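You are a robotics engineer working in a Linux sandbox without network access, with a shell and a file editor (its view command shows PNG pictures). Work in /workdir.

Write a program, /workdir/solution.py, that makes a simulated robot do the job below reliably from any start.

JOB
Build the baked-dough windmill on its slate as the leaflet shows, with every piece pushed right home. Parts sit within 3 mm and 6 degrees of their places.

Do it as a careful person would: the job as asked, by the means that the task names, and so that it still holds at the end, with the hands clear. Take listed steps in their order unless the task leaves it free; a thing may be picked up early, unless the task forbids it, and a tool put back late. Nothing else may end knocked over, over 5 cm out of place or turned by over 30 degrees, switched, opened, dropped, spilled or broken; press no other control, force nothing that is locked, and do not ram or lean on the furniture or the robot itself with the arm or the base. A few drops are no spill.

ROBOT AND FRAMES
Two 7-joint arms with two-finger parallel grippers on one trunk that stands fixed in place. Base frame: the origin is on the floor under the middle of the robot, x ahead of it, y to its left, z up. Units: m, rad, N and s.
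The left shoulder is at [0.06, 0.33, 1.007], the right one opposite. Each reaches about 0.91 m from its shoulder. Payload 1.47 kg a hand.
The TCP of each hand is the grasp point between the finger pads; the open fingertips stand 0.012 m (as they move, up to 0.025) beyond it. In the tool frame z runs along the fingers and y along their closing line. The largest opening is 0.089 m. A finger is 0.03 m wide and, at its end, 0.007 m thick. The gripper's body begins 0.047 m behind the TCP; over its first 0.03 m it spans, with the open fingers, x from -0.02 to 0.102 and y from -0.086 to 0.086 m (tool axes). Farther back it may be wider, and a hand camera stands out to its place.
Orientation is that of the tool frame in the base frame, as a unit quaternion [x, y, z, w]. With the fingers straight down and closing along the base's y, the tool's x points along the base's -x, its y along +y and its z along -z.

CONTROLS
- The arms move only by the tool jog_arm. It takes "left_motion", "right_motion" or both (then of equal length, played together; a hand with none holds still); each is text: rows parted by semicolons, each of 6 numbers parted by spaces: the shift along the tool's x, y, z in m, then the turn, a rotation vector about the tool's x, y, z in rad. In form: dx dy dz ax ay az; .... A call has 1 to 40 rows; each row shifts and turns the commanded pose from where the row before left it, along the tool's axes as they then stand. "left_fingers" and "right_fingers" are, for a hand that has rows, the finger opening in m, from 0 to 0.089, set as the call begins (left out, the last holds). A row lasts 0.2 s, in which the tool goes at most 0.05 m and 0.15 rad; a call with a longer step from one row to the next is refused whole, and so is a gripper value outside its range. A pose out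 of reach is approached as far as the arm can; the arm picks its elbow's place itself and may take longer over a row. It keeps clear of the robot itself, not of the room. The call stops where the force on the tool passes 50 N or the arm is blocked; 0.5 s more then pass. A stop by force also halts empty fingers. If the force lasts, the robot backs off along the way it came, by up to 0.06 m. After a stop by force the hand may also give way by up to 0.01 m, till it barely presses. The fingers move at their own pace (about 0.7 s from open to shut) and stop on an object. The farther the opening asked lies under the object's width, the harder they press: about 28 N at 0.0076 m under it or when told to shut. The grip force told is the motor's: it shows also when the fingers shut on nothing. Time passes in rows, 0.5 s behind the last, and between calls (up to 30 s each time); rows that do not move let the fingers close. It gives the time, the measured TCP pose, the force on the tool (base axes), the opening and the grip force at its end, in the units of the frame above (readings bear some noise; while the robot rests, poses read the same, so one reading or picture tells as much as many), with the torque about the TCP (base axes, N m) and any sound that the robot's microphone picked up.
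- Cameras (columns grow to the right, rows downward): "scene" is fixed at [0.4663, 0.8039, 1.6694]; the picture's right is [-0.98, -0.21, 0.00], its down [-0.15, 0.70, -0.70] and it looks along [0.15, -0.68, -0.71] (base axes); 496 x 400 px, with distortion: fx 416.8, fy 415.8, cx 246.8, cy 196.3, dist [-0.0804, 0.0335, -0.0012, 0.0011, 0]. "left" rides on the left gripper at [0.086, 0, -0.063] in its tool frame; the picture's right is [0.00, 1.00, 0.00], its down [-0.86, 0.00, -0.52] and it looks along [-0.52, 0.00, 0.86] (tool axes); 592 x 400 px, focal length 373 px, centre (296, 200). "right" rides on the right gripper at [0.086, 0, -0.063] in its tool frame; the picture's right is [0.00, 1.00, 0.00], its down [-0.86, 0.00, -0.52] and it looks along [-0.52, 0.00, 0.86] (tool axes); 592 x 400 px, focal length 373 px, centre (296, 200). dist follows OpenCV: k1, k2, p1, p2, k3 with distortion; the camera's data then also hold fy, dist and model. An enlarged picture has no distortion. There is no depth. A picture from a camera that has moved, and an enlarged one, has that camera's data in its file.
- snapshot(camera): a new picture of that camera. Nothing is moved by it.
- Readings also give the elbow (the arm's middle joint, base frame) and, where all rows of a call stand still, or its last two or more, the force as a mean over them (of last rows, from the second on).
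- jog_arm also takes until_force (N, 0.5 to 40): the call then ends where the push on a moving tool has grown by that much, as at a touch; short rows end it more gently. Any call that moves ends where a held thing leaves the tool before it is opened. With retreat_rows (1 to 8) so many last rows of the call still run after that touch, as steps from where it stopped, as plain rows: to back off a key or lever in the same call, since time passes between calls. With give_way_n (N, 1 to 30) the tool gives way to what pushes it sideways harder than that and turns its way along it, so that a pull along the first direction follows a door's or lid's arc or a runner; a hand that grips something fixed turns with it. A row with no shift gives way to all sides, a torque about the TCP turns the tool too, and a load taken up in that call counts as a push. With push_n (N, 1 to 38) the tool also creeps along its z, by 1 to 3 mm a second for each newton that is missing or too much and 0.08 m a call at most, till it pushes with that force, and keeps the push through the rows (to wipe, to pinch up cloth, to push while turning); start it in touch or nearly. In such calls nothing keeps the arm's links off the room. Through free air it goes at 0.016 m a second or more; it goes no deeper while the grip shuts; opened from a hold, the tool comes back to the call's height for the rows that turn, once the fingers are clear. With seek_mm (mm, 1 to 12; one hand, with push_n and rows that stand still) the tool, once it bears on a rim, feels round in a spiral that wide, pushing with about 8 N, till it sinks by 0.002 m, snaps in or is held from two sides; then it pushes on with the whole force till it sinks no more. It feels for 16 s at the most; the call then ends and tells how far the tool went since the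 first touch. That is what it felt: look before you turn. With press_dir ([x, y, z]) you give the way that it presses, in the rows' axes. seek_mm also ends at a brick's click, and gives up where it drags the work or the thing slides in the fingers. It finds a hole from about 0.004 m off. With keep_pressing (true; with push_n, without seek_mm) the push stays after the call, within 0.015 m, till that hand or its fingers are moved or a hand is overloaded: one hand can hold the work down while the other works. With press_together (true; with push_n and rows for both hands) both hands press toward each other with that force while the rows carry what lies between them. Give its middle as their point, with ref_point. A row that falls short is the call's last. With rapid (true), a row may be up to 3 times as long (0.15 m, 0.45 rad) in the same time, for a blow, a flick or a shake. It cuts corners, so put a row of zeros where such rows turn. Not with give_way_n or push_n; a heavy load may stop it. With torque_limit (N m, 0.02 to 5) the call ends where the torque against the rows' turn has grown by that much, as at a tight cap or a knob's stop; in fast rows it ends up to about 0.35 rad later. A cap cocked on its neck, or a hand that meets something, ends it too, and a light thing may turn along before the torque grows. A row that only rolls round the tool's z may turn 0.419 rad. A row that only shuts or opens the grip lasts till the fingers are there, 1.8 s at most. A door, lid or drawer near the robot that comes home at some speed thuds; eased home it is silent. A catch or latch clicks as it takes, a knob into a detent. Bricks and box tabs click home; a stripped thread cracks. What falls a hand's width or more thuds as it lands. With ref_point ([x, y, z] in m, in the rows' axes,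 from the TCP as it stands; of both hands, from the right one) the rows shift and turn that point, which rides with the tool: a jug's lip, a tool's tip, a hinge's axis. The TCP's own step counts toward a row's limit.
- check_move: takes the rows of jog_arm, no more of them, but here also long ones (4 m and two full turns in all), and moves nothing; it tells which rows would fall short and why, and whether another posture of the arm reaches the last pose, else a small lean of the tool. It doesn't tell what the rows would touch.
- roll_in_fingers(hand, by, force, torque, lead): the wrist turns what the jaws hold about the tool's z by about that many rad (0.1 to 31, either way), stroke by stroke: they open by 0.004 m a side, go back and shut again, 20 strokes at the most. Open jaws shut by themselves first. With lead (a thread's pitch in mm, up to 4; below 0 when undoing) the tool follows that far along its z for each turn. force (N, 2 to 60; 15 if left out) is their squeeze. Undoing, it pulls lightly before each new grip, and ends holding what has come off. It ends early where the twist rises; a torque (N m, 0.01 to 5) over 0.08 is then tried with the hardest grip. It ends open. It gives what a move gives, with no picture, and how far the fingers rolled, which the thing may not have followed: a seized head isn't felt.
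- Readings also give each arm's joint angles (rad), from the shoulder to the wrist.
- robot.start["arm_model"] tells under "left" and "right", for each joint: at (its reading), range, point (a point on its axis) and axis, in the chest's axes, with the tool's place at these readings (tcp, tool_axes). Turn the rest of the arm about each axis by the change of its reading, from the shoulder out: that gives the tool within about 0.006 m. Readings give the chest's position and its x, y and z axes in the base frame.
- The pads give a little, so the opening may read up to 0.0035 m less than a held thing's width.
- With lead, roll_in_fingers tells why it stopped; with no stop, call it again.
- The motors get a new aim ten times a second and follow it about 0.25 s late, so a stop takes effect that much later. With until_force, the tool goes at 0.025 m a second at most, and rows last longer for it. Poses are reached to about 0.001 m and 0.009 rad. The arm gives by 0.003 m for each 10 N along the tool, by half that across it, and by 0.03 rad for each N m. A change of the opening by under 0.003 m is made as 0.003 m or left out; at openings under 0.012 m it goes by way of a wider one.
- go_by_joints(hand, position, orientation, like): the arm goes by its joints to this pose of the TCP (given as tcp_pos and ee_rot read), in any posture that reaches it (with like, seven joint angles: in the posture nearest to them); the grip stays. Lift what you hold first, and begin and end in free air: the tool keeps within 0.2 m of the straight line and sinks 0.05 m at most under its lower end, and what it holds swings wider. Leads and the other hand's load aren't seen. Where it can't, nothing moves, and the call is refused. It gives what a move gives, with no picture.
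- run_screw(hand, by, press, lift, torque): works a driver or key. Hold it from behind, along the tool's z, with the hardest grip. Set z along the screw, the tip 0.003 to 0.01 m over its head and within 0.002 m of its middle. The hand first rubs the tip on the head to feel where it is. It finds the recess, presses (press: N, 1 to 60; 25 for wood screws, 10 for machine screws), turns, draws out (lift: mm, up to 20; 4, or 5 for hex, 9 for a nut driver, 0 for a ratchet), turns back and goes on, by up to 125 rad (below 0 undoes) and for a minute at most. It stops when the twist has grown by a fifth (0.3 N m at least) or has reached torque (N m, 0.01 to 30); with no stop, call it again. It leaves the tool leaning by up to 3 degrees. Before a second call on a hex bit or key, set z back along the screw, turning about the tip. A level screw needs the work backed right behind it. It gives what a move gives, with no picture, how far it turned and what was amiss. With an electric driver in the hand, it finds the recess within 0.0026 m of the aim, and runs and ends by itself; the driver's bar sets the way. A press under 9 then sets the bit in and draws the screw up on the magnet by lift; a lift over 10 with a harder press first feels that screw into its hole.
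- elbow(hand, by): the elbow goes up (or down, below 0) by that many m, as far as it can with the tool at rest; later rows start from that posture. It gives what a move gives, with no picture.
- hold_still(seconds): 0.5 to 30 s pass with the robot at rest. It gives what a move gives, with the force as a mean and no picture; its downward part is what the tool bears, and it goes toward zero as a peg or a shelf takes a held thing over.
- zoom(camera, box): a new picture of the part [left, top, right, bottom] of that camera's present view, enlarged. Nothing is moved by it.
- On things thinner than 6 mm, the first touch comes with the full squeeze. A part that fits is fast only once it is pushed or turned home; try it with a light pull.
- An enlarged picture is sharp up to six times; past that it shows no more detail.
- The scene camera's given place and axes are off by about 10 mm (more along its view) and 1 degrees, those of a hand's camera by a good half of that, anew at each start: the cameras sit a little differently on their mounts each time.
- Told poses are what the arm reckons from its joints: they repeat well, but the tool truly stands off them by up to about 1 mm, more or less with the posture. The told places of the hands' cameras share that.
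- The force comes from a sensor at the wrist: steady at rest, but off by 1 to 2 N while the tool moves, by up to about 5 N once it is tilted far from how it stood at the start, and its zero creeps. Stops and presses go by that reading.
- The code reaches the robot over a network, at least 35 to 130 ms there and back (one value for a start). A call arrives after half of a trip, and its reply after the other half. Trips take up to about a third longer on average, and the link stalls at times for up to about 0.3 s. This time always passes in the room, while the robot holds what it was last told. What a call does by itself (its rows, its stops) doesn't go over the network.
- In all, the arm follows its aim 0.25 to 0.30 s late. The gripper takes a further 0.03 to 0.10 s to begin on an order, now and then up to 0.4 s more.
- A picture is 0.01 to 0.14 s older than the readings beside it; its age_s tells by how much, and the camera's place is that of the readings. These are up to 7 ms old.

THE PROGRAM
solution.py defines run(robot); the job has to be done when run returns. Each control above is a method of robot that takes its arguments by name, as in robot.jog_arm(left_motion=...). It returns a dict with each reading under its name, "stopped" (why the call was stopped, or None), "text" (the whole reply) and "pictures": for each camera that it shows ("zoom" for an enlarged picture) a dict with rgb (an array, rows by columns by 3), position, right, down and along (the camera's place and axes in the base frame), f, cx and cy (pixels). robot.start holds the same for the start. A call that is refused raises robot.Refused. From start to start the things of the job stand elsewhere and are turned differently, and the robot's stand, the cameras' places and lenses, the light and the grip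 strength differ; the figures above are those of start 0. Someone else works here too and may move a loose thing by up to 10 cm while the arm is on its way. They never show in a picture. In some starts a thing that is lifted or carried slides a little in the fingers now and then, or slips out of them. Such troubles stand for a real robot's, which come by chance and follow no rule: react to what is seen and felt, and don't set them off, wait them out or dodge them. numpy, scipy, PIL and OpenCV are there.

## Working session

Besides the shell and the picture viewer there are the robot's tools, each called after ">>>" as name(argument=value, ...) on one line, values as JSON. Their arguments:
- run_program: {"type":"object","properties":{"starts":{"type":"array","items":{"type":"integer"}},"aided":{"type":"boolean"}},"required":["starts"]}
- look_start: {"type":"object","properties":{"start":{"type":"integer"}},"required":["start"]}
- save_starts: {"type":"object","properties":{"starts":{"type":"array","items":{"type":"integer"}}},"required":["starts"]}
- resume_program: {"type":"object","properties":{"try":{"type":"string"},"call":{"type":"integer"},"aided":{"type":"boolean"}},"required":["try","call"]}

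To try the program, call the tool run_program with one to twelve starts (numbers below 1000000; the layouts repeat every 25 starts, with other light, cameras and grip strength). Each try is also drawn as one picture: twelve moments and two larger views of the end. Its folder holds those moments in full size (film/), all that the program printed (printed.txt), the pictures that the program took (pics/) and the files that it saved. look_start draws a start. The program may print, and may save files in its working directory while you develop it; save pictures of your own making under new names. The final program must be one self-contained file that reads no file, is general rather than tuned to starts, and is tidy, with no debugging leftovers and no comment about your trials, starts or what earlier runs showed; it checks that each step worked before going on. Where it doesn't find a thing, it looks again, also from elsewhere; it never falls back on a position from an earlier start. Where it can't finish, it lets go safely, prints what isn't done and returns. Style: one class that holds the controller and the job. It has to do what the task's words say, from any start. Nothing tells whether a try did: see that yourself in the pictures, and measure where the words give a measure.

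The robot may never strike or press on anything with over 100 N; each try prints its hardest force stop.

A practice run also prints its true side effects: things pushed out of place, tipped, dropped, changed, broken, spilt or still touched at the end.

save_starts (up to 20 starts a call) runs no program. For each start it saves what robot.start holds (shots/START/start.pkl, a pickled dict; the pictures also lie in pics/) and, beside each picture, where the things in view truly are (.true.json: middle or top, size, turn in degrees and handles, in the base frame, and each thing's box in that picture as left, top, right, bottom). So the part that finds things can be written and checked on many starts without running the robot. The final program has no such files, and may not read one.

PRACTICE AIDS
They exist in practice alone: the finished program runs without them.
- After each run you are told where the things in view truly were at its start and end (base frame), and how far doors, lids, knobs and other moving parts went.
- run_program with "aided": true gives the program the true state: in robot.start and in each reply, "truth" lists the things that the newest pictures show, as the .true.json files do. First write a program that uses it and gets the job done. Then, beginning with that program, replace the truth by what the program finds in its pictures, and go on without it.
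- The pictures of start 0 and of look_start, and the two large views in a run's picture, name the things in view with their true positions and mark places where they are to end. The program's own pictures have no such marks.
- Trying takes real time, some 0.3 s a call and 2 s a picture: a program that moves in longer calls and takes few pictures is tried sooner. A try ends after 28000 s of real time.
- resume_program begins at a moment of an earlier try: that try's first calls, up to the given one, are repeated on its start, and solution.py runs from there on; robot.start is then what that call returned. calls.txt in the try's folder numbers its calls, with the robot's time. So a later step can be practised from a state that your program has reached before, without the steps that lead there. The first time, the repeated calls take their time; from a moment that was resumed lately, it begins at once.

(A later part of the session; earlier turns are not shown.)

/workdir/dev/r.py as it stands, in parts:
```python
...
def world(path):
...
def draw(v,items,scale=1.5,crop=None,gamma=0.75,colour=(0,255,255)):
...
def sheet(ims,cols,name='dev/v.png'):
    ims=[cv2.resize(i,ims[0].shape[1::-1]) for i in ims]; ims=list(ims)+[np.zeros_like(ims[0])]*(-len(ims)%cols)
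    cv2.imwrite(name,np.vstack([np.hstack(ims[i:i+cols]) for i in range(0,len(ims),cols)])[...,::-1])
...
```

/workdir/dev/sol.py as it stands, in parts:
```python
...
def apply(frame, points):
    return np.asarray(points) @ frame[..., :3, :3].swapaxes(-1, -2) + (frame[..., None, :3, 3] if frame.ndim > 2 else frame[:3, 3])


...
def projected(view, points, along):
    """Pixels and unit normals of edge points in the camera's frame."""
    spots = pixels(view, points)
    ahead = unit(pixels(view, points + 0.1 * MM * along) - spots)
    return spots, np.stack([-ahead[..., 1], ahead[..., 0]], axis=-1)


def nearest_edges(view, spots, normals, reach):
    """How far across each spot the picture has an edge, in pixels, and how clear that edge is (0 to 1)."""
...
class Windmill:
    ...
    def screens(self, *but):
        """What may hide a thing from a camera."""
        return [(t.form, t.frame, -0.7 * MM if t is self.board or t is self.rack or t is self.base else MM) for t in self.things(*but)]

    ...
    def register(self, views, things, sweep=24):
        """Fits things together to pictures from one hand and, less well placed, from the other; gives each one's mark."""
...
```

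>>> run_program(starts=[1,100,105], aided=true)

```text
start 1: the program ran to its end; ended at 629 s after 294 calls; force stops 0; side effects: none; picture: runs/018_start1/film.png
truly, at the start (base frame, m): windmill base middle [0.61, 0.02, 0.763], turned -90.0 degrees; door wall middle [0.422, 0.365, 0.787], turned -90.0 degrees; two-window wall middle [0.474, 0.365, 0.787], turned -90.0 degrees; one-window wall middle [0.526, 0.365, 0.787], turned -90.0 degrees; picket fence middle [0.474, 0.255, 0.778], turned -90.0 degrees; little flour sack middle [0.479, 0.139, 0.773], turned -146.0 degrees; one-window wall middle [0.578, 0.365, 0.787], turned -90.0 degrees; picket fence middle [0.526, 0.255, 0.778], turned -90.0 degrees; little flour sack middle [0.455, 0.069, 0.773], turned 118.0 degrees; doorstep middle [0.39, 0.434, 0.763], turned -173.0 degrees; wheat sheaf middle [0.578, 0.228, 0.792], turned -90.0 degrees; gallery deck middle [0.55, -0.2, 0.765], turned -90.0 degrees; large tower storey middle [0.542, -0.336, 0.772], turned 89.0 degrees; medium tower storey middle [0.425, -0.345, 0.772], turned -120.0 degrees; small tower storey middle [0.425, -0.252, 0.772], turned -90.0 degrees; dark windmill roof middle [0.443, -0.155, 0.776], turned -177.0 degrees
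truly, at the end (base frame, m): windmill base middle [0.61, 0.02, 0.763], turned -90.0 degrees; door wall middle [0.599, 0.02, 0.795], turned 90.0 degrees; two-window wall middle [0.672, 0.02, 0.795], turned -90.0 degrees; one-window wall middle [0.54, -0.053, 0.795], turned 89.0 degrees; picket fence middle [0.474, 0.255, 0.778], turned -90.0 degrees; little flour sack middle [0.479, 0.139, 0.773], turned -146.0 degrees; one-window wall middle [0.635, 0.056, 0.795], turned -179.0 degrees; picket fence middle [0.526, 0.255, 0.778], turned -90.0 degrees; little flour sack middle [0.455, 0.069, 0.773], turned 118.0 degrees; doorstep middle [0.39, 0.434, 0.763], turned -173.0 degrees; wheat sheaf middle [0.578, 0.228, 0.792], turned -90.0 degrees; gallery deck middle [0.55, -0.2, 0.765], turned -90.0 degrees; large tower storey middle [0.542, -0.336, 0.772], turned 89.0 degrees; medium tower storey middle [0.425, -0.345, 0.772], turned -120.0 degrees; small tower storey middle [0.425, -0.252, 0.772], turned -90.0 degrees; dark windmill roof middle [0.443, -0.155, 0.776], turned -177.0 degrees
Trying again: the one-window wall does not go in.
Trying again: the one-window wall does not go in.
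Trying again: the one-window wall does not go in.
Trying again: the one-window wall does not go in.
Stopped: the one-window wall could not be mounted. Not mounted: one-window wall, flour sack, flour sack, doorstep, wheat sheaf, picket fence, picket fence, gallery deck, large storey, medium storey, small storey, roof, finial, axle, dark sail, light sail, hub cap.

start 100: the program ran to its end; ended at 319 s after 138 calls; force stops 0; side effects: none; picture: runs/018_start100/film.png
truly, at the start (base frame, m): windmill base middle [0.76, -0.08, 0.763], turned -90.0 degrees; door wall middle [0.572, 0.265, 0.787], turned -90.0 degrees; two-window wall middle [0.624, 0.265, 0.787], turned -90.0 degrees; one-window wall middle [0.676, 0.265, 0.787], turned -90.0 degrees; picket fence middle [0.624, 0.155, 0.778], turned -90.0 degrees; little flour sack middle [0.582, 0.057, 0.773], turned -37.0 degrees; one-window wall middle [0.728, 0.265, 0.787], turned -90.0 degrees; picket fence middle [0.676, 0.155, 0.778], turned -90.0 degrees; little flour sack middle [0.633, -0.028, 0.773], turned 170.0 degrees; doorstep middle [0.521, 0.366, 0.75], turned -7.0 degrees; wheat sheaf middle [0.728, 0.128, 0.792], turned -90.0 degrees; gallery deck middle [0.7, -0.3, 0.765], turned -90.0 degrees; large tower storey middle [0.72, -0.435, 0.772], turned -90.0 degrees; medium tower storey middle [0.605, -0.445, 0.772], turned -90.0 degrees; small tower storey middle [0.575, -0.352, 0.772], turned -90.0 degrees; dark windmill roof middle [0.575, -0.239, 0.776], turned 0.0 degrees
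truly, at the end (base frame, m): windmill base middle [0.76, -0.08, 0.763], turned -90.0 degrees; door wall middle [0.749, -0.078, 0.802], turned 91.0 degrees; two-window wall middle [0.821, -0.08, 0.795], turned 90.0 degrees; one-window wall middle [0.676, 0.265, 0.787], turned -90.0 degrees; picket fence middle [0.624, 0.155, 0.778], turned -90.0 degrees; little flour sack middle [0.582, 0.057, 0.773], turned -37.0 degrees; one-window wall middle [0.728, 0.265, 0.787], turned -90.0 degrees; picket fence middle [0.676, 0.155, 0.778], turned -90.0 degrees; little flour sack middle [0.633, -0.028, 0.773], turned 170.0 degrees; doorstep middle [0.521, 0.366, 0.75], turned -7.0 degrees; wheat sheaf middle [0.728, 0.128, 0.792], turned -90.0 degrees; gallery deck middle [0.7, -0.3, 0.765], turned -90.0 degrees; large tower storey middle [0.72, -0.435, 0.772], turned -90.0 degrees; medium tower storey middle [0.605, -0.445, 0.772], turned -90.0 degrees; small tower storey middle [0.575, -0.352, 0.772], turned -90.0 degrees; dark windmill roof middle [0.575, -0.239, 0.776], turned 0.0 degrees
Trying again: the door wall does not sit right.
Stopped: the door wall could not be mounted. Not mounted: door wall, one-window wall, one-window wall, flour sack, flour sack, doorstep, wheat sheaf, picket fence, picket fence, gallery deck, large storey, medium storey, small storey, roof, finial, axle, dark sail, light sail, hub cap.

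start 105: the program ran to its end; ended at 231 s after 95 calls; force stops 0; side effects: none; picture: runs/018_start105/film.png
truly, at the start (base frame, m): windmill base middle [0.66, -0.03, 0.763], turned -90.0 degrees; door wall middle [0.472, 0.315, 0.787], turned -90.0 degrees; two-window wall middle [0.524, 0.315, 0.787], turned -90.0 degrees; one-window wall middle [0.576, 0.315, 0.787], turned -90.0 degrees; picket fence middle [0.524, 0.205, 0.778], turned -90.0 degrees; little flour sack middle [0.505, 0.122, 0.773], turned -57.0 degrees; one-window wall middle [0.628, 0.315, 0.787], turned -90.0 degrees; picket fence middle [0.576, 0.205, 0.778], turned -90.0 degrees; little flour sack middle [0.52, 0.014, 0.773], turned -78.0 degrees; doorstep middle [0.437, 0.426, 0.75], turned -7.0 degrees; wheat sheaf middle [0.628, 0.178, 0.792], turned -90.0 degrees; gallery deck middle [0.612, -0.275, 0.765], turned -91.0 degrees; large tower storey middle [0.566, -0.413, 0.772], turned 111.0 degrees; medium tower storey middle [0.453, -0.389, 0.772], turned -96.0 degrees; small tower storey middle [0.46, -0.293, 0.772], turned 20.0 degrees; dark windmill roof middle [0.462, -0.188, 0.776], turned 175.0 degrees
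truly, at the end (base frame, m): windmill base middle [0.66, -0.03, 0.763], turned -90.0 degrees; door wall middle [0.472, 0.315, 0.787], turned -90.0 degrees; two-window wall middle [0.649, -0.029, 0.795], turned 90.0 degrees; one-window wall middle [0.576, 0.315, 0.787], turned -90.0 degrees; picket fence middle [0.524, 0.205, 0.778], turned -90.0 degrees; little flour sack middle [0.505, 0.122, 0.773], turned -57.0 degrees; one-window wall middle [0.628, 0.315, 0.787], turned -90.0 degrees; picket fence middle [0.576, 0.205, 0.778], turned -90.0 degrees; little flour sack middle [0.52, 0.014, 0.773], turned -78.0 degrees; doorstep middle [0.437, 0.426, 0.75], turned -7.0 degrees; wheat sheaf middle [0.628, 0.178, 0.792], turned -90.0 degrees; gallery deck middle [0.612, -0.275, 0.765], turned -91.0 degrees; large tower storey middle [0.566, -0.413, 0.772], turned 111.0 degrees; medium tower storey middle [0.453, -0.389, 0.772], turned -96.0 degrees; small tower storey middle [0.46, -0.293, 0.772], turned 20.0 degrees; dark windmill roof middle [0.462, -0.188, 0.776], turned 175.0 degrees
Trying again: the two-window wall does not go in.
Stopped: the two-window wall could not be mounted. Not mounted: two-window wall, door wall, one-window wall, one-window wall, flour sack, flour sack, doorstep, wheat sheaf, picket fence, picket fence, gallery deck, large storey, medium storey, small storey, roof, finial, axle, dark sail, light sail, hub cap.
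```

```bash
cd /workdir; cut -c1-220 runs/018_start1/log.txt | grep -v hunt | head -90
```

```text
   5    16s  base [0.61 0.02 0.77] truth-err [2.01 0.71 0.  ] yaw -89.2/-90.0 tilt 0.0/0 [0.6s]
  11    35s  calibrated left [ 1.98  1.3  -3.24] [ 0.73 -3.88  9.85] [132.09  77.73  45.95] truth-err [ 0.86  1.57 -0.1 ] yaw -89.7/-90.0 tilt 0.0/0 [0.9s]
  29    80s  calibrated right [-5.51 -0.1  11.91] [ 2.53 -8.97  1.9 ] [139.68  82.79  48.9 ] truth-err [ 2.36 -0.15  0.03] yaw -90.1/-90.0 tilt 0.0/0 [0.9s]
  41   109s  ==== MOUNT two-window wall real 176
  41   109s   route two-window wall left final 0.63 w 8 z src [ 0.01 -0.26 -0.97] dst [-0.   -0.26 -0.97] [0.2s]
  43   125s    spot two-window wall 0.5 moved [3.39 1.58] truth-err [-0.04  2.15  2.82] yaw 90.5/-90.0 tilt 1.5/0 [0.2s]
  48   135s   picked True o 0.0071 F 19.5 [0.3s]
  50   146s    watch ['left', 'right'] [-0.13  0.73 -0.68] [0.6s]
  52   146s    reg 2 base 0.76 moved [-2.03  1.71 -0.26] [0.05 0.13 0.28] truth-err [ 0.33  1.56 -0.23] yaw -89.9/-90.0 tilt 0.1/0 [0.2s]
  52   146s    reg 2 two-window wall 0.54 moved [-0.3  -0.58 -1.96] [ 1.97 -0.14 -0.03] truth-err [0.8  1.88 0.25] yaw -90.4/-91.0 tilt 1.9/1 [0.2s]
  55   148s    reg 2 base 0.75 moved [ 0.03  0.14 -0.  ] [-0.01  0.06 -0.  ] truth-err [ 0.36  1.69 -0.23] yaw -89.9/-90.0 tilt 0.2/0 [0.2s]
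  55   148s    reg 2 two-window wall 0.58 moved [-0.04  0.07 -0.03] [ 0.19  0.16 -0.09] truth-err [ 0.57  1.82 -0.61] yaw -89.9/-90.0 tilt 0.3/0 [0.2s]
  57   152s    let go two-window wall [-0.6, 0.6, 0.7] by force [672.36  21.51 795.82]
  61   156s     reg 2 base 0.77 moved [-0.12 -0.11 -0.2 ] [-0.01 -0.01 -0.01] truth-err [ 0.24  1.58 -0.43] yaw -89.9/-90.0 tilt 0.2/0 [0.2s]
  61   156s     reg 2 two-window wall 0.59 moved [ 0.06 -0.66 -0.67] [-0.57 -0.18  0.07] truth-err [ 0.03  1.18 -0.7 ] yaw -89.8/-90.0 tilt 0.6/0 [0.2s]
  61   156s    VERIFIED two-window wall [0.75 0.58] [ 0.55  0.18 -0.48]
  61   156s  ==== MOUNT door wall real 268
  61   156s   route door wall left final 0.74 w 8 z src [ 0. -0. -1.] dst [-0. -0. -1.] [0.1s]
  64   167s    spot door wall 0.62 moved [4.43 1.35] truth-err [-0.36 -1.13 -4.38] yaw 90.7/-90.0 tilt 1.0/0 [0.1s]
  69   177s   picked True o 0.0077 F 18.8 [0.3s]
  73   204s    watch ['left', 'right'] [ 0.93  0.08 -0.37] [2.8s]
  75   204s    reg 2 base 0.8 moved [ 0.2   0.66 -0.19] [ 0.01 -0.15  0.09] truth-err [ 0.44  2.24 -0.62] yaw -89.8/-90.0 tilt 0.0/0 [0.2s]
  75   204s    reg 2 door wall 0.58 moved [-0.2  -0.87  5.42] [-0.57 -0.54  0.11] truth-err [0.4  2.46 0.36] yaw 90.5/90.0 tilt 0.9/1 [0.2s]
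  78   206s    reg 2 base 0.76 moved [ 0.07 -0.13  0.2 ] [-0.06 -0.01  0.01] truth-err [ 0.52  2.12 -0.42] yaw -89.8/-90.0 tilt 0.1/0 [0.2s]
  78   206s    reg 2 door wall 0.67 moved [-0.07 -0.16  0.1 ] [-0.26  0.52 -0.2 ] truth-err [0.35 2.12 0.61] yaw 89.6/89.0 tilt 0.6/1 [0.2s]
  80   210s    let go door wall [-0.3, 0.1, 0.6] by force [599.27  21.84 795.83]
  84   213s     reg 2 base 0.76 moved [ 0.15 -0.3  -0.2 ] [ 0.13 -0.02 -0.04] truth-err [ 0.67  1.81 -0.62] yaw -89.8/-90.0 tilt 0.1/0 [0.2s]
  84   213s     reg 2 door wall 0.6 moved [ 0.14 -0.98 -0.14] [ 0.16 -0.11  0.  ] truth-err [ 0.17  1.14 -0.16] yaw -89.8/90.0 tilt 0.1/0 [0.2s]
  84   213s    VERIFIED door wall [0.61 0.1 ] [0.6  0.   0.07]
  84   213s  ==== MOUNT one-window wall real 389
  84   213s   route one-window wall left final 0.28 w 8 z src [-0.01  0.01 -1.  ] dst [ 0.  0. -1.] [0.1s]
  88   235s    spot one-window wall 0.65 moved [0.24 1.19] truth-err [-0.4   1.58 -0.16] yaw 90.0/-90.0 tilt 0.4/0 [0.1s]
  93   246s   picked True o 0.0071 F 19.7 [0.5s]
  95   262s    watch ['left', 'right'] [ 0.83 -0.29 -0.48] [0.9s]
  97   262s    reg 2 base 0.84 moved [-0.49 -0.14 -0.49] [-0.06 -0.01  0.02] truth-err [ 0.18  1.67 -1.11] yaw -89.8/-90.0 tilt 0.0/0 [0.2s]
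  97   262s    reg 2 one-window wall 0.57 moved [-0.39  0.49  1.16] [ 0.04  1.13 -0.8 ] truth-err [0.41 1.5  0.61] yaw 179.7/-180.0 tilt 0.9/1 [0.2s]
 102   274s    reg 2 base 0.83 moved [-0.01  0.26  0.22] [-0.03  0.03  0.05] truth-err [ 0.17  1.93 -0.89] yaw -89.7/-90.0 tilt 0.0/0 [0.2s]
 102   274s    reg 2 one-window wall 0.6 moved [-0.1   0.29  0.48] [ 0.21  0.09 -0.19] truth-err [0.04 1.86 0.5 ] yaw 179.9/-179.0 tilt 0.4/2 [0.2s]
 107   286s    reg 2 base 0.83 moved [-0.04 -0.1  -0.05] [ 0.02 -0.02 -0.01] truth-err [ 0.13  1.83 -0.94] yaw -89.8/-90.0 tilt 0.0/0 [0.2s]
 107   286s    reg 2 one-window wall 0.62 moved [ 0.11 -0.17 -0.  ] [-0.14 -0.08  0.01] truth-err [0.24 1.81 1.09] yaw -179.6/-179.0 tilt 0.4/2 [0.2s]
 112   297s    reg 2 base 0.82 moved [0.2  0.11 0.04] [-0.01 -0.03 -0.02] truth-err [ 0.33  1.94 -0.9 ] yaw -89.8/-90.0 tilt 0.0/0 [0.2s]
 112   297s    reg 2 one-window wall 0.61 moved [ 0.09  0.29 -0.36] [ 0.1   0.06 -0.01] truth-err [-0.07  2.64  0.73] yaw -179.6/-179.0 tilt 0.4/2 [0.2s]
 115   299s    reg 2 base 0.82 moved [0.04 0.07 0.05] [ 0.03 -0.02 -0.01] truth-err [ 0.37  2.02 -0.85] yaw -89.8/-90.0 tilt 0.0/0 [0.2s]
 115   299s    reg 2 one-window wall 0.59 moved [ 0.37 -0.2   0.09] [-0.18 -0.59  0.38] truth-err [ 0.34  2.55 -0.16] yaw -179.4/-179.0 tilt 0.6/2 [0.2s]
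 117   308s    let go one-window wall [-1.2, 0.8, 3.8] None [635.62  58.41 796.62]
 121   312s     reg 2 base 0.83 moved [-0.04 -0.1   0.2 ] [0.04 0.06 0.02] truth-err [ 0.33  1.92 -0.66] yaw -89.8/-90.0 tilt 0.1/0 [0.2s]
 121   312s     reg 2 one-window wall 0.74 moved [-0.4  -0.45 -0.25] [-0.43 -0.    0.87] truth-err [-0.19  1.95 -0.67] yaw 1.1/-179.0 tilt 0.4/0 [0.2s]
 121   312s    VERIFIED one-window wall [0.67 0.97] [-0.38 -0.34 -0.44]
 121   312s  ==== MOUNT one-window wall real 612
 121   312s   route one-window wall left final 0.28 w 8 z src [-0.01 -0.01 -1.  ] dst [-0.  0. -1.] [0.0s]
 126   333s    spot one-window wall 0.63 moved [3.51 0.96] truth-err [-0.09  1.69 -3.77] yaw 90.8/-90.0 tilt 1.2/0 [0.1s]
 131   343s   picked True o 0.0071 F 19.2 [0.7s]
 134   360s    watch ['left', 'right'] [ 0.82 -0.42 -0.4 ] [1.0s]
 136   360s    reg 2 base 0.83 moved [-0.18 -0.31 -0.06] [-0.11  0.05 -0.06] truth-err [ 0.15  1.61 -0.71] yaw -89.8/-90.0 tilt 0.1/0 [0.2s]
 136   360s    reg 2 one-window wall 0.62 moved [-1.09  0.79  4.15] [ 0.13  0.46 -1.15] truth-err [-0.35  2.04  0.16] yaw 179.1/180.0 tilt 0.8/1 [0.2s]
 139   362s    reg 2 base 0.8 moved [0.05 0.32 0.14] [-0.05 -0.07  0.03] truth-err [ 0.21  1.93 -0.58] yaw -89.8/-90.0 tilt 0.1/0 [0.2s]
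 139   362s    reg 2 one-window wall 0.6 moved [2.02 0.02 1.16] [ 0.02 -1.01  0.34] truth-err [2.23 1.57 1.68] yaw -179.9/-179.0 tilt 1.0/2 [0.2s]
 142   364s    reg 2 base 0.79 moved [0.13 0.08 0.49] [-0.02 -0.17  0.05] truth-err [ 0.33  2.01 -0.09] yaw -89.8/-90.0 tilt 0.2/0 [0.2s]
 142   364s    reg 2 one-window wall 0.61 moved [ 0.69 -0.13  0.95] [-0.05 -0.28  0.25] truth-err [3.16 2.03 2.13] yaw -179.2/-179.0 tilt 0.6/1 [0.2s]
 147   368s    reg 2 base 0.82 moved [ 0.19 -0.32 -0.36] [ 0.03  0.09 -0.03] truth-err [ 0.52  1.69 -0.45] yaw -89.8/-90.0 tilt 0.1/0 [0.2s]
 147   368s    reg 2 one-window wall 0.59 moved [-2.63  0.25 -0.39] [ 0.48  1.29 -0.84] truth-err [-0.07  2.72  2.14] yaw 179.5/-179.0 tilt 0.9/1 [0.2s]
 150   370s    reg 2 base 0.8 moved [0.22 0.31 0.03] [-0.1  -0.02  0.01] truth-err [ 0.74  2.   -0.41] yaw -89.8/-90.0 tilt 0.2/0 [0.2s]
 150   370s    reg 2 one-window wall 0.63 moved [ 1.68 -0.04 -0.27] [-0.35 -0.25 -0.16] truth-err [2.05 2.26 1.56] yaw 179.8/-179.0 tilt 0.3/1 [0.2s]
 155   382s    reg 2 base 0.83 moved [-0.39 -0.12  0.13] [ 0.09  0.02 -0.01] truth-err [ 0.35  1.88 -0.29] yaw -89.8/-90.0 tilt 0.1/0 [0.2s]
 155   382s    reg 2 one-window wall 0.6 moved [-1.9   0.36  0.65] [0.58 0.14 0.08] truth-err [-0.6   2.18  2.41] yaw -179.7/-178.0 tilt 0.0/2 [0.2s]
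 160   387s    reg 2 base 0.83 moved [-0.26 -0.12 -0.19] [-0.03 -0.02  0.03] truth-err [ 0.1   1.76 -0.47] yaw -89.8/-90.0 tilt 0.2/0 [0.2s]
 160   387s    reg 2 one-window wall 0.59 moved [-0.4  -0.05  0.03] [-0.06 -0.03 -0.08] truth-err [-0.9   3.03  2.64] yaw -179.7/-178.0 tilt 0.1/2 [0.2s]
 163   392s   !! insert the one-window wall does not go in
 167   402s     reg 1 one-window wall 0.6 moved [-0.84  0.09  0.26] [ 0.71  0.34 -0.05] truth-err [1.4  2.43 2.7 ] yaw 90.2/92.0 tilt 0.8/2 [0.1s]
 169   404s     let go one-window wall [-0.4, 0.0, 1.5] by force [541.31 -51.01 806.26]
 171   408s   route one-window wall left final 0.25 w 8 z src [ 0. -0. -1.] dst [ 0. -0. -1.] [0.0s]
 175   424s    spot one-window wall 0.59 moved [1.66 1.33] truth-err [ 0.74  2.14 -1.5 ] yaw 91.6/91.0 tilt 0.2/0 [0.1s]
 180   433s   picked True o 0.0071 F 19.8 [0.3s]
 182   445s    watch ['left', 'right'] [ 0.49  0.78 -0.39] [0.5s]
 184   445s    reg 2 base 0.82 moved [ 0.22 -0.15 -0.13] [ 0.05  0.14 -0.07] truth-err [ 0.32  1.6  -0.6 ] yaw -89.8/-90.0 tilt 0.1/0 [0.2s]
 184   445s    reg 2 one-window wall 0.5 moved [-0.31  0.57  2.47] [ 0.1   0.21 -0.05] truth-err [-1.23  1.3   0.37] yaw -179.8/180.0 tilt 0.3/0 [0.2s]
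 189   450s    reg 2 base 0.79 moved [-0.18 -0.22 -0.52] [ 0.13  0.28 -0.15] truth-err [ 0.14  1.38 -1.12] yaw -90.0/-90.0 tilt 0.3/0 [0.2s]
 189   450s    reg 2 one-window wall 0.5 moved [ 0.63  0.23 -1.29] [ 0.04  0.24 -0.59] truth-err [ 0.01  2.34 -0.52] yaw 179.6/180.0 tilt 0.3/0 [0.2s]
 194   455s    reg 2 base 0.81 moved [0.26 0.17 0.61] [-0.13 -0.3   0.17] truth-err [ 0.4   1.55 -0.51] yaw -89.8/-90.0 tilt 0.1/0 [0.2s]
 194   455s    reg 2 one-window wall 0.54 moved [-0.63 -0.07  1.49] [ 0.02 -0.48  0.64] truth-err [-1.1   2.3   1.16] yaw -179.2/-180.0 tilt 0.4/0 [0.2s]
 197   457s    reg 2 base 0.76 moved [-0.12 -0.49 -0.66] [ 0.23  0.33 -0.21] truth-err [ 0.28  1.06 -1.16] yaw -90.0/-90.0 tilt 0.4/0 [0.2s]
 197   457s    reg 2 one-window wall 0.5 moved [ 0.83 -0.12 -1.02] [-0.01  0.85 -0.25] truth-err [0.39 1.29 0.05] yaw 179.8/180.0 tilt 1.2/1 [0.2s]
 202   462s    reg 2 base 0.81 moved [-0.01  0.42  0.5 ] [-0.2  -0.32  0.19] truth-err [ 0.27  1.48 -0.66] yaw -89.8/-90.0 tilt 0.1/0 [0.2s]
 202   462s    reg 2 one-window wall 0.53 moved [-1.31 -0.05  1.04] [-0.   -0.74  0.5 ] truth-err [-1.55  1.32  0.7 ] yaw -179.2/-180.0 tilt 0.5/1 [0.2s]
 205   467s   !! insert the one-window wall does not go in
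 208   478s     reg 1 one-window wall 0.53 moved [-0.81  0.11  1.28] [ 2.08 -0.15 -0.49] truth-err [0.85 2.94 1.49] yaw 89.7/90.0 tilt 2.2/0 [0.1s]
 210   481s     let go one-window wall [-0.4, 0.0, 1.2] by force [541.07 -51.09 805.87]
 212   484s   route one-window wall left final 0.25 w 8 z src [-0. -0. -1.] dst [-0. -0. -1.] [0.0s]
 214   485s    spot one-window wall 0.63 moved [5.64 1.7 ] truth-err [ 0.9   6.78 -1.39] yaw 90.0/90.0 tilt 1.8/0 [0.1s]
 219   495s   picked True o 0.0071 F 20.5 [0.1s]
```

```bash
cd /workdir && for s in 100 105; do cut -c1-220 runs/018_start$s/log.txt | grep -v 'hunt' | head -70; echo; done
```

```text
   5    16s  base [ 0.76 -0.08  0.77] truth-err [ 2.54 -4.71  0.  ] yaw -90.1/-90.0 tilt 0.0/0 [0.5s]
  11    33s  calibrated left [-4.08  5.75 -6.8 ] [6.8  3.02 1.72] [139.51  82.8   49.02] truth-err [ 1.39 -2.03  1.72] yaw -90.2/-90.0 tilt 0.0/0 [0.9s]
  29    79s  calibrated right [ -4.72   4.24 -12.05] [ 0.93 10.01  2.43] [120.19  71.37  41.69] truth-err [ 0.31 -0.62  1.56] yaw -90.1/-90.0 tilt 0.0/0 [0.9s]
  41   108s  ==== MOUNT two-window wall real 166
  41   108s   route two-window wall left SLOT 0.62 w 8 z src [-0.    0.25 -0.97] dst [ 0.   -0.26 -0.97] [0.3s]
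  43   125s    spot two-window wall 0.64 moved [5.06 0.93] truth-err [ 1.63 -5.14  4.38] yaw 90.0/-90.0 tilt 0.3/0 [0.1s]
  48   135s   picked True o 0.0073 F 6.6 [0.3s]
  51   150s    watch ['left', 'right'] [-0.31  0.72 -0.62] [0.5s]
  53   150s    reg 2 base 0.83 moved [ 0.96 -1.52  2.43] [-0.25 -0.21 -0.04] truth-err [ 1.28 -2.15  3.99] yaw -90.2/-90.0 tilt 0.4/0 [0.2s]
  53   150s    reg 2 two-window wall 0.62 moved [ 0.23 -3.59 -1.65] [ 0.23 -0.07  0.11] truth-err [ 1.28 -0.87  2.52] yaw -90.2/90.0 tilt 0.4/0 [0.2s]
  56   152s    reg 2 base 0.84 moved [0.02 0.23 0.01] [ 0.04 -0.1   0.03] truth-err [ 1.3  -1.92  4.01] yaw -90.1/-90.0 tilt 0.4/0 [0.2s]
  56   152s    reg 2 two-window wall 0.65 moved [ 0.14 -0.81  0.65] [ 0.48 -0.09  0.19] truth-err [ 1.39 -1.64  3.11] yaw -89.5/90.0 tilt 0.3/1 [0.2s]
  58   156s    let go two-window wall [0.1, -0.4, 0.5] by force [691.53  -9.74 799.18]
  62   160s     reg 2 base 0.85 moved [ 0.33 -0.25 -0.21] [-0.11  0.01  0.06] truth-err [ 1.63 -2.17  3.8 ] yaw -90.1/-90.0 tilt 0.5/0 [0.2s]
  62   160s     reg 2 two-window wall 0.61 moved [ 0.97 -0.92 -0.82] [-0.9  -0.23  0.01] truth-err [ 2.27 -2.54  2.9 ] yaw -90.1/90.0 tilt 1.3/0 [0.2s]
  62   160s    VERIFIED two-window wall [1.08 0.83] [ 0.66  0.71 -0.49]
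  62   160s   route two-window wall right final 2.02 w 80 z src [ 0.51 -0.02 -0.86] dst [ 0.51 -0.01 -0.86] [0.0s]
  66   173s    spot two-window wall 0.58 moved [2.82 0.98] truth-err [ 0.2  -3.48  1.22] yaw -90.8/90.0 tilt 0.8/0 [0.1s]
  71   182s   picked True o 0.0777 F 4.3 [0.3s]
  73   193s    watch ['right', 'left'] [ 0.36 -0.87 -0.33] [0.5s]
  75   193s    reg 2 base 0.77 moved [-1.74  1.68 -2.38] [ 0.2   0.09 -0.  ] truth-err [-0.1  -0.48  1.42] yaw -90.1/-90.0 tilt 0.3/0 [0.2s]
  75   193s    reg 2 two-window wall 0.51 moved [ 0.8  -0.52  1.17] [1.09 1.68 0.47] truth-err [-0.03 -0.43  2.07] yaw 90.2/90.0 tilt 1.7/2 [0.2s]
  78   195s    reg 2 base 0.84 moved [-0.09  0.11 -0.37] [-0.01  0.23 -0.01] truth-err [-0.19 -0.37  1.05] yaw -90.1/-90.0 tilt 0.1/0 [0.2s]
  78   195s    reg 2 two-window wall 0.53 moved [ 0.53 -0.41 -0.94] [-0.56 -0.89 -0.31] truth-err [-0.13 -1.2   0.95] yaw 89.7/90.0 tilt 1.4/0 [0.2s]
  80   199s    let go two-window wall [-0.5, 0.4, 2.9] None [821.6  -80.38 796.95]
  84   203s     reg 2 base 0.84 moved [0.29 0.02 0.35] [ 0.09 -0.17 -0.02] truth-err [ 0.09 -0.35  1.4 ] yaw -90.1/-90.0 tilt 0.2/0 [0.2s]
  84   203s     reg 2 two-window wall 0.58 moved [0.15 0.05 0.39] [-0.11 -0.64 -0.01] truth-err [ 0.45 -0.36  1.87] yaw -90.1/90.0 tilt 0.7/0 [0.2s]
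  84   203s    VERIFIED two-window wall [0.18 0.5 ] [-0.11 -0.03 -0.14]
  84   203s  ==== MOUNT door wall real 358
  84   203s   route door wall left final 2.57 w 8 z src [-0.    0.86 -0.5 ] dst [-0.   -0.87 -0.5 ] [0.2s]
  88   219s    spot door wall 0.48 moved [3.95 0.82] truth-err [ 1.97 -3.69  3.58] yaw 89.8/-90.0 tilt 0.7/0 [0.1s]
  93   228s   picked True o 0.0077 F 7.2 [0.3s]
  96   247s    watch ['left', 'right'] [ 0.    0.93 -0.37] [0.5s]
  98   247s    reg 2 base 0.81 moved [ 0.08 -2.8  -0.53] [ 0.09 -0.   -0.01] truth-err [ 0.17 -3.15  0.87] yaw -90.1/-90.0 tilt 0.2/0 [0.2s]
  98   247s    reg 2 door wall 0.68 moved [ 0.28 -0.15 -2.55] [-0.41  0.41  0.12] truth-err [-0.75 -0.3   0.06] yaw -90.0/90.0 tilt 0.7/1 [0.2s]
 101   249s    reg 2 base 0.81 moved [-0.29 -0.29  0.22] [ 0.01  0.04 -0.05] truth-err [-0.12 -3.44  1.09] yaw -90.2/-90.0 tilt 0.2/0 [0.2s]
 101   249s    reg 2 door wall 0.68 moved [-0.37 -1.71 -0.88] [-0.58  0.19 -0.03] truth-err [-0.53 -2.02 -0.74] yaw -90.1/90.0 tilt 0.5/0 [0.2s]
 104   251s    reg 2 base 0.78 moved [ 0.17  0.31 -0.06] [ 0.05  0.08 -0.02] truth-err [ 0.05 -3.13  1.03] yaw -90.2/-90.0 tilt 0.1/0 [0.2s]
 104   251s    reg 2 door wall 0.65 moved [ 0.04 -2.84 -1.09] [-1.74 -0.04 -0.2 ] truth-err [-0.14 -5.09 -1.61] yaw -90.4/90.0 tilt 1.6/1 [0.2s]
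 107   252s    reg 2 base 0.79 moved [ 0.08 -0.07 -0.09] [-0.04 -0.14  0.04] truth-err [ 0.13 -3.2   0.95] yaw -90.2/-90.0 tilt 0.2/0 [0.2s]
 107   252s    reg 2 door wall 0.62 moved [ 0.25 -2.04 -1.73] [-0.98 -0.05  0.03] truth-err [-0.66 -7.66 -4.09] yaw -90.4/90.0 tilt 1.0/2 [0.2s]
 112   258s    reg 2 base 0.82 moved [0.13 0.4  0.05] [ 0.04 -0.01 -0.02] truth-err [ 0.26 -2.8   1.  ] yaw -90.2/-90.0 tilt 0.3/0 [0.2s]
 112   258s    reg 2 door wall 0.57 moved [-0.15 -2.13 -4.65] [-0.89 -0.47  0.09] truth-err [-0.33 -9.45 -8.72] yaw -89.9/90.0 tilt 1.2/3 [0.2s]
 115   260s    reg 2 base 0.8 moved [-0.16 -0.11  0.1 ] [-0.04 -0.24  0.03] truth-err [ 0.11 -2.91  1.1 ] yaw -90.1/-90.0 tilt 0.5/0 [0.2s]
 115   260s    reg 2 door wall 0.57 moved [ 0.22 -0.69 -1.46] [ 0.09  0.06 -0.32] truth-err [ -0.47  -9.47 -10.03] yaw -90.7/90.0 tilt 0.3/4 [0.2s]
 117   264s    let go door wall [0.1, -0.8, -0.4] None [749.05 -83.6  795.14]
 121   268s     reg 2 base 0.82 moved [ 0.04  0.41 -1.09] [0.04 0.07 0.02] truth-err [ 0.14 -2.5   0.01] yaw -90.1/-90.0 tilt 0.4/0 [0.2s]
 121   268s     reg 2 door wall 0.69 moved [0.9  1.01 3.9 ] [7.75 0.13 0.82] truth-err [ 0.24 -3.91 -1.69] yaw -89.3/91.0 tilt 7.8/11 [0.2s]
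 121   268s    !! verify the door wall does not sit right
 121   268s   !! insert the door wall does not sit right
 121   268s   route door wall right final 1.26 w 8 z src [-0.    0.61 -0.79] dst [ 0.01  0.5  -0.86] [0.0s]
 125   282s    spot door wall 0.34 moved [ 9.35 14.22] truth-err [-9.05 -4.91 -2.04] yaw -89.1/91.0 tilt 21.9/11 [0.1s]
 125   282s   picked False o 0.0165 F 0.1 [0.3s]
 125   282s   seek door wall
 131   298s   route door wall right final 1.31 w 8 z src [-0.01  0.65 -0.76] dst [ 0.01  0.5  -0.86] [0.0s]
 134   311s    spot door wall 0.43 moved [12.79  3.32] truth-err [-8.47  4.84 -6.69] yaw 91.4/91.0 tilt 7.2/11 [0.1s]
 134   311s   picked False o 0.0172 F 0.0 [0.3s]
 134   311s   route door wall right final 1.14 w 8 z src [-0.01  0.6  -0.8 ] dst [ 0.01  0.5  -0.86] [0.0s]
 136   313s    spot door wall 0.52 moved [13.1   2.86] truth-err [-8.19 17.93 -6.43] yaw 90.9/91.0 tilt 10.0/11 [0.1s]
 136   313s   picked False o 0.0172 F 0.2 [0.1s]
 136   313s  !! mount the door wall could not be mounted
 138   319s  END 1 real 592

   5    16s  base [ 0.66 -0.04  0.77] truth-err [-2.82 -6.52  0.  ] yaw -90.1/-90.0 tilt 0.0/0 [0.6s]
  11    34s  calibrated left [-3.67 -1.35 -9.98] [-2.43 -6.01 -2.85] [134.4   79.25  47.68] truth-err [ 0.31 -0.08 -0.25] yaw -90.0/-90.0 tilt 0.0/0 [0.9s]
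  29    80s  calibrated right [ 0.93  0.03 -1.4 ] [ 7.05  0.05 -0.87] [128.35  74.19  43.2 ] truth-err [-1.9  -0.89 -0.31] yaw -89.9/-90.0 tilt 0.0/0 [0.9s]
  41   109s  ==== MOUNT two-window wall real 167
  41   109s   route two-window wall left final 1.11 w 8 z src [-0.    0.51 -0.86] dst [ 0.   -0.5  -0.87] [0.2s]
  43   125s    spot two-window wall 0.48 moved [1.48 0.78] truth-err [-0.13 -1.38 -0.85] yaw 90.5/-90.0 tilt 0.8/0 [0.1s]
  48   135s   picked True o 0.0073 F 20.6 [0.3s]
  51   151s    watch ['left', 'right'] [-0.14  0.73 -0.67] [0.6s]
  53   151s    reg 2 base 0.75 moved [ 2.49  0.67 -0.15] [ 0.11  0.12 -0.07] truth-err [ 0.59 -0.22 -0.46] yaw -90.0/-90.0 tilt 0.2/0 [0.2s]
  53   151s    reg 2 two-window wall 0.58 moved [ 0.56  1.57 -0.83] [1.9  0.22 0.17] truth-err [-0.06  2.84 -2.42] yaw -90.1/90.0 tilt 1.8/1 [0.2s]
  56   153s    reg 2 base 0.78 moved [0.14 0.09 0.22] [0.   0.01 0.02] truth-err [ 0.73 -0.14 -0.24] yaw -90.0/-90.0 tilt 0.2/0 [0.2s]
  56   153s    reg 2 two-window wall 0.6 moved [ 0.25 -1.07  0.79] [-0.02 -0.01 -0.04] truth-err [ 0.45  2.66 -0.9 ] yaw -89.8/90.0 tilt 0.3/1 [0.2s]
  61   158s    reg 2 base 0.79 moved [-0.04 -0.16 -0.09] [-0.   -0.01 -0.03] truth-err [ 0.69 -0.29 -0.32] yaw -90.0/-90.0 tilt 0.2/0 [0.2s]
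  61   158s    reg 2 two-window wall 0.62 moved [ 0.03 -1.64  0.87] [-0.3  -0.03 -0.05] truth-err [ 0.45  0.75 -0.49] yaw -90.3/90.0 tilt 0.5/1 [0.2s]
  66   163s    reg 2 base 0.79 moved [-0.14  0.01  0.  ] [-0.   -0.02  0.03] truth-err [ 0.55 -0.28 -0.32] yaw -90.0/-90.0 tilt 0.1/0 [0.2s]
  66   163s    reg 2 two-window wall 0.59 moved [-0.36 -0.31  1.15] [0.7  0.28 0.07] truth-err [1.04 0.22 0.97] yaw -89.8/90.0 tilt 1.0/1 [0.2s]
  71   168s    reg 2 base 0.78 moved [ 0.06 -0.05 -0.13] [-0.   -0.02  0.01] truth-err [ 0.6  -0.33 -0.45] yaw -90.0/-90.0 tilt 0.1/0 [0.2s]
  71   168s    reg 2 two-window wall 0.58 moved [0.27 0.35 0.35] [ 0.71 -0.06  0.02] truth-err [0.27 0.49 1.35] yaw -90.3/90.0 tilt 0.8/2 [0.2s]
  74   173s   !! insert the two-window wall does not go in
  77   179s     reg 1 two-window wall 0.58 moved [ 0.53 -0.03  1.72] [-1.68 -0.25  0.33] truth-err [1.04 0.61 2.65] yaw -89.5/90.0 tilt 1.5/2 [0.1s]
  79   182s     let go two-window wall [-0.5, -0.5, 0.5] by force [650.41 -31.07 807.06]
  81   185s   route two-window wall right final 0.97 w 8 z src [-0.    0.5  -0.87] dst [-0.    0.5  -0.87] [0.0s]
  84   196s    spot two-window wall 0.36 moved [6.99 1.9 ] truth-err [7.28 0.34 1.31] yaw -90.5/90.0 tilt 1.7/0 [0.1s]
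  84   196s   picked False o 0.0165 F 0.1 [0.3s]
  84   196s   seek two-window wall
  90   214s   route two-window wall right final 0.96 w 8 z src [ 0.    0.48 -0.88] dst [-0.    0.5  -0.87] [0.0s]
  92   224s    spot two-window wall 0.56 moved [13.02  0.29] truth-err [ -9.36 -12.35   1.74] yaw 89.5/90.0 tilt 1.5/0 [0.1s]
  92   224s   picked False o 0.0168 F 0.0 [0.2s]
  92   224s   route two-window wall right final 0.95 w 8 z src [ 0.    0.48 -0.88] dst [-0.    0.5  -0.87] [0.0s]
  94   226s    spot two-window wall 0.41 moved [14.67  0.5 ] truth-err [-1.26 -0.24  0.  ] yaw 89.8/90.0 tilt 1.3/0 [0.1s]
  94   226s   picked False o 0.0168 F 0.0 [0.1s]
  94   226s  !! mount the two-window wall could not be mounted
  95   231s  END 0 real 401
```

```bash
cd /workdir && ls runs/018_start1 | head -30 | tr '\n' ' '; sed -n 95,120p runs/018_start1/calls.txt; cat > dev/g1.py <<'EOF'
# overlay of register results: g1.py run/sNNNN_reg.pkl ...
from r import *
ims=[]
for p in [a for a in sys.argv[1:] if a[0]!='-']:
    w,V,s=world(p); th=[w.all[i] for i in s['i']]
    print(w.register(V,th))
    for v in V: ims.append(draw(v,[(t.form,t.frame,v.screens+w.screens(t)) for t in th] if '-r' not in sys.argv else [],scale=1.6))
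sheet(ims,2)
EOF
python dev/g1.py runs/018_start1/s0102_reg.pkl runs/018_start1/s0142_reg.pkl
```

```text
calls.txt film film.png log.txt pics printed.txt s0005_cal.pkl s0023_cal.pkl s0041_mount.pkl s0041_route.pkl s0041_survey.pkl s0043_spot.pkl s0052_reg.pkl s0055_reg.pkl s0061_mount.pkl s0061_reg.pkl s0061_route.pkl s0064_spot.pkl s0075_reg.pkl s0078_reg.pkl s0084_mount.pkl s0084_reg.pkl s0084_route.pkl s0088_spot.pkl s0097_reg.pkl s0102_reg.pkl s0107_reg.pkl s0112_reg.pkl s0115_reg.pkl s0121_mount.pkl 95 261.9 s jog_arm
96 262.0 s zoom
97 262.1 s zoom
98 263.9 s jog_arm
99 270.2 s jog_arm
100 274.0 s jog_arm
101 274.1 s zoom
102 274.1 s zoom
103 275.6 s jog_arm
104 281.9 s jog_arm
105 285.7 s jog_arm
106 285.8 s zoom
107 285.8 s zoom
108 287.2 s jog_arm
109 293.5 s jog_arm
110 297.3 s jog_arm
111 297.4 s zoom
112 297.4 s zoom
113 298.9 s jog_arm
114 298.9 s zoom
115 299.0 s zoom
116 300.4 s jog_arm
117 307.6 s jog_arm
118 309.5 s jog_arm
119 311.5 s jog_arm
120 311.5 s zoom
[np.float64(0.8273237205608401), np.float64(0.5955374119242378)]
[np.float64(0.7939408564918319), np.float64(0.6095961015121552)]
```

View /workdir/dev/v.png

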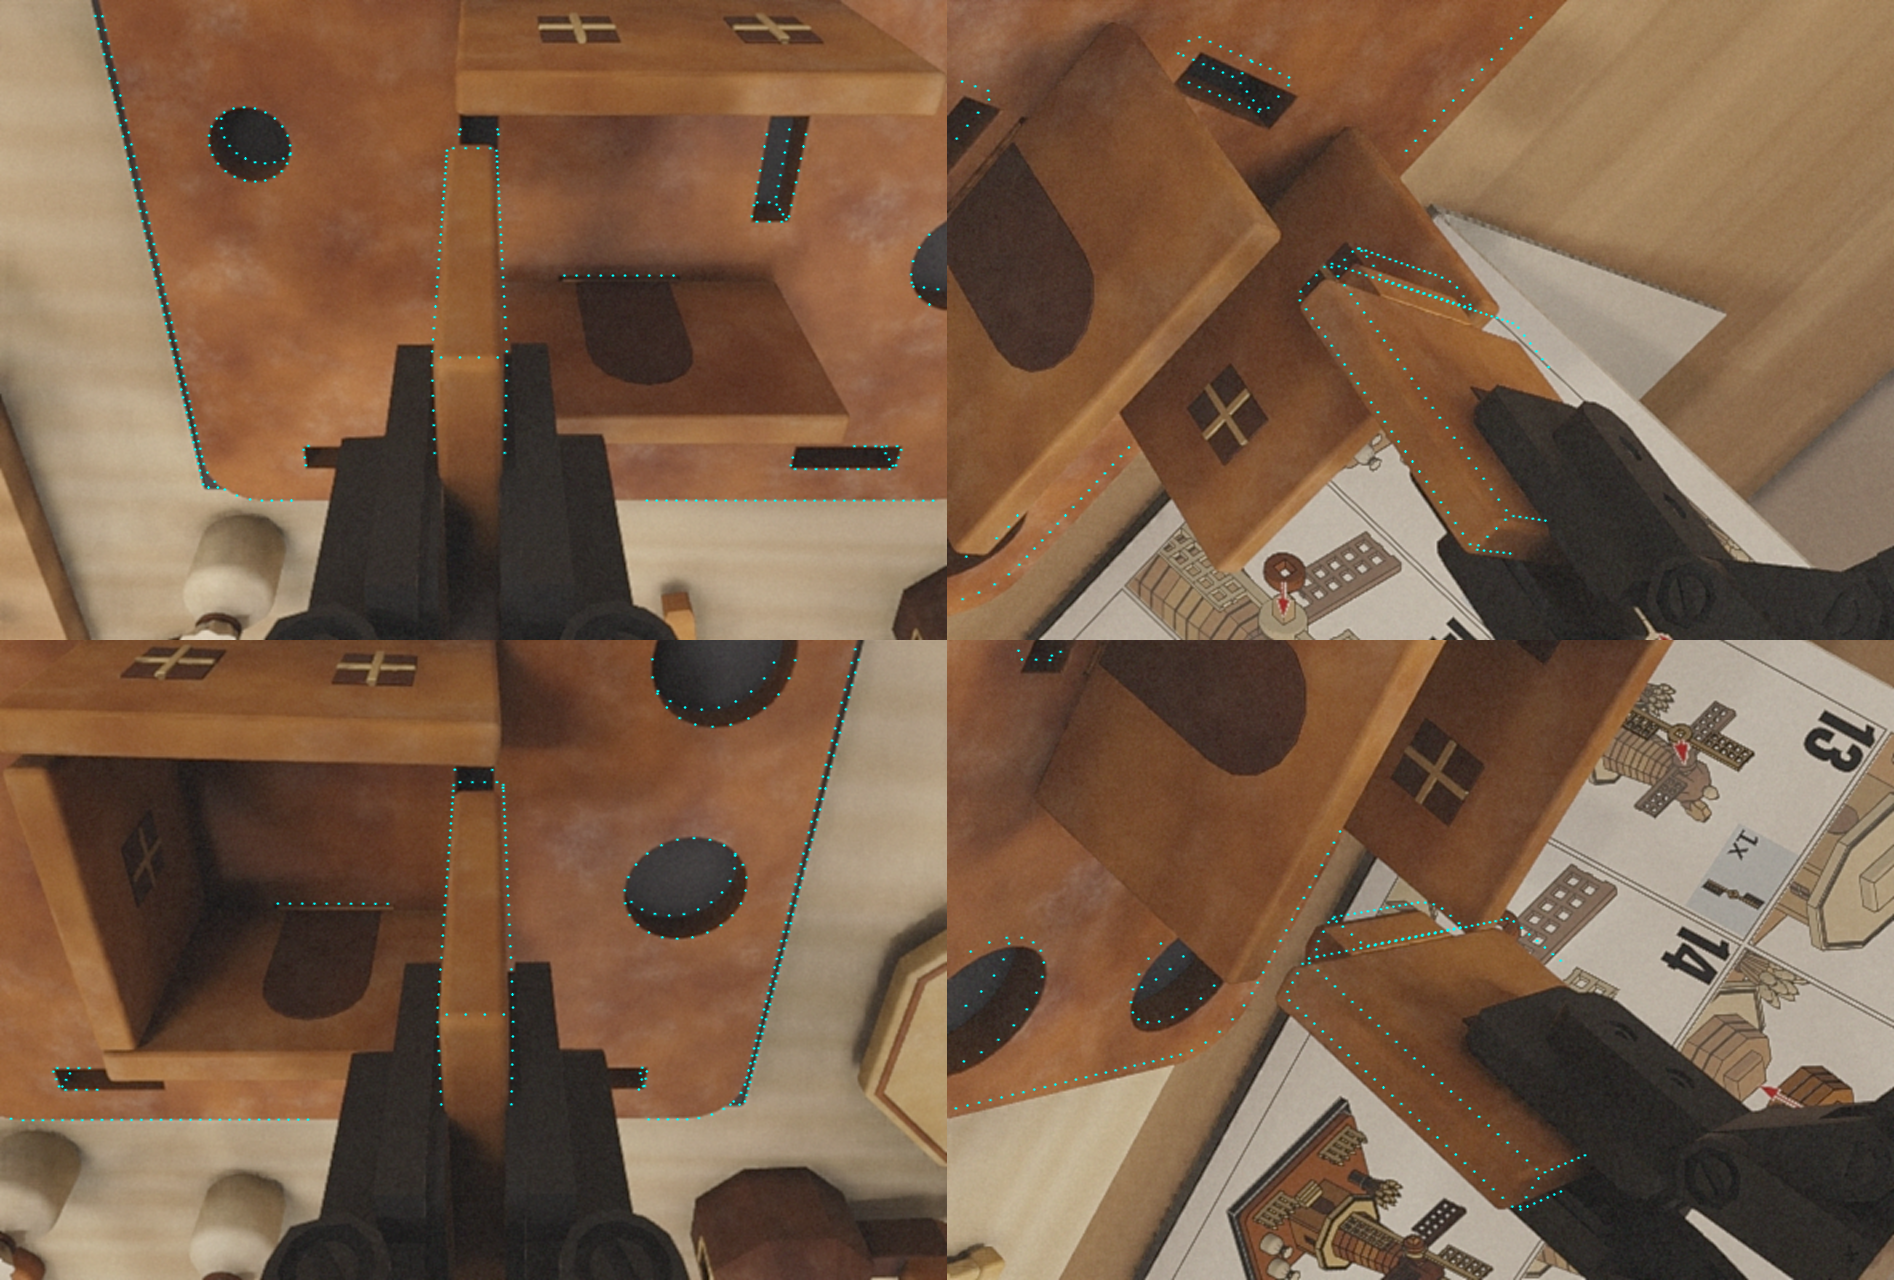

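```bash
cd /workdir && cat > dev/g1.py <<'EOF'
# overlay of register results: g1.py run/sNNNN_reg.pkl ... [-2 second views only] [-r raw]
from r import *
CAP=[]
_ag=sol.agreement
def ag(seen,frames): CAP.extend(zip(seen,frames)); return _ag(seen,frames)
sol.agreement=ag
def overlay(v,scale=1.6,raw=False):
    im=cv2.resize((255*(v.rgb/255.)**.75).astype(np.uint8),None,fx=scale,fy=scale,interpolation=cv2.INTER_CUBIC)
    for k,(s,f) in enumerate([c for c in CAP if c[0].view is v and len(c[0].points) and not raw]):
        uv,n=projected(v,apply(f,s.points),s.along@f[:3,:3].T); off,cl=nearest_edges(v,uv,n,1.5); good=cl*np.exp(-(off/1.3)**2)>.3
        for u,g in zip(uv,good): cv2.circle(im,tuple(np.round(((u+.5)*scale-.5)*16).astype(int)),14,(0,255,255) if g else (255,0,255),-1,cv2.LINE_AA,4)
    return im
if __name__=='__main__':
    ims=[]
    for p in [a for a in sys.argv[1:] if a[0]!='-']:
        w,V,s=world(p); th=[w.all[i] for i in s['i']]; CAP.clear()
        print(np.array(w.register(V,th)))
        ims+=[overlay(v,raw='-r' in sys.argv) for v in V['-2' in sys.argv:]]
    sheet(ims,2)
EOF
python dev/g1.py -2 runs/018_start1/s0102_reg.pkl runs/018_start1/s0142_reg.pkl runs/018_start100/s0107_reg.pkl runs/018_start105/s0056_reg.pkl
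```

```text
[0.83 0.6 ]
[0.79 0.61]
[0.79 0.62]
[0.78 0.6 ]
```

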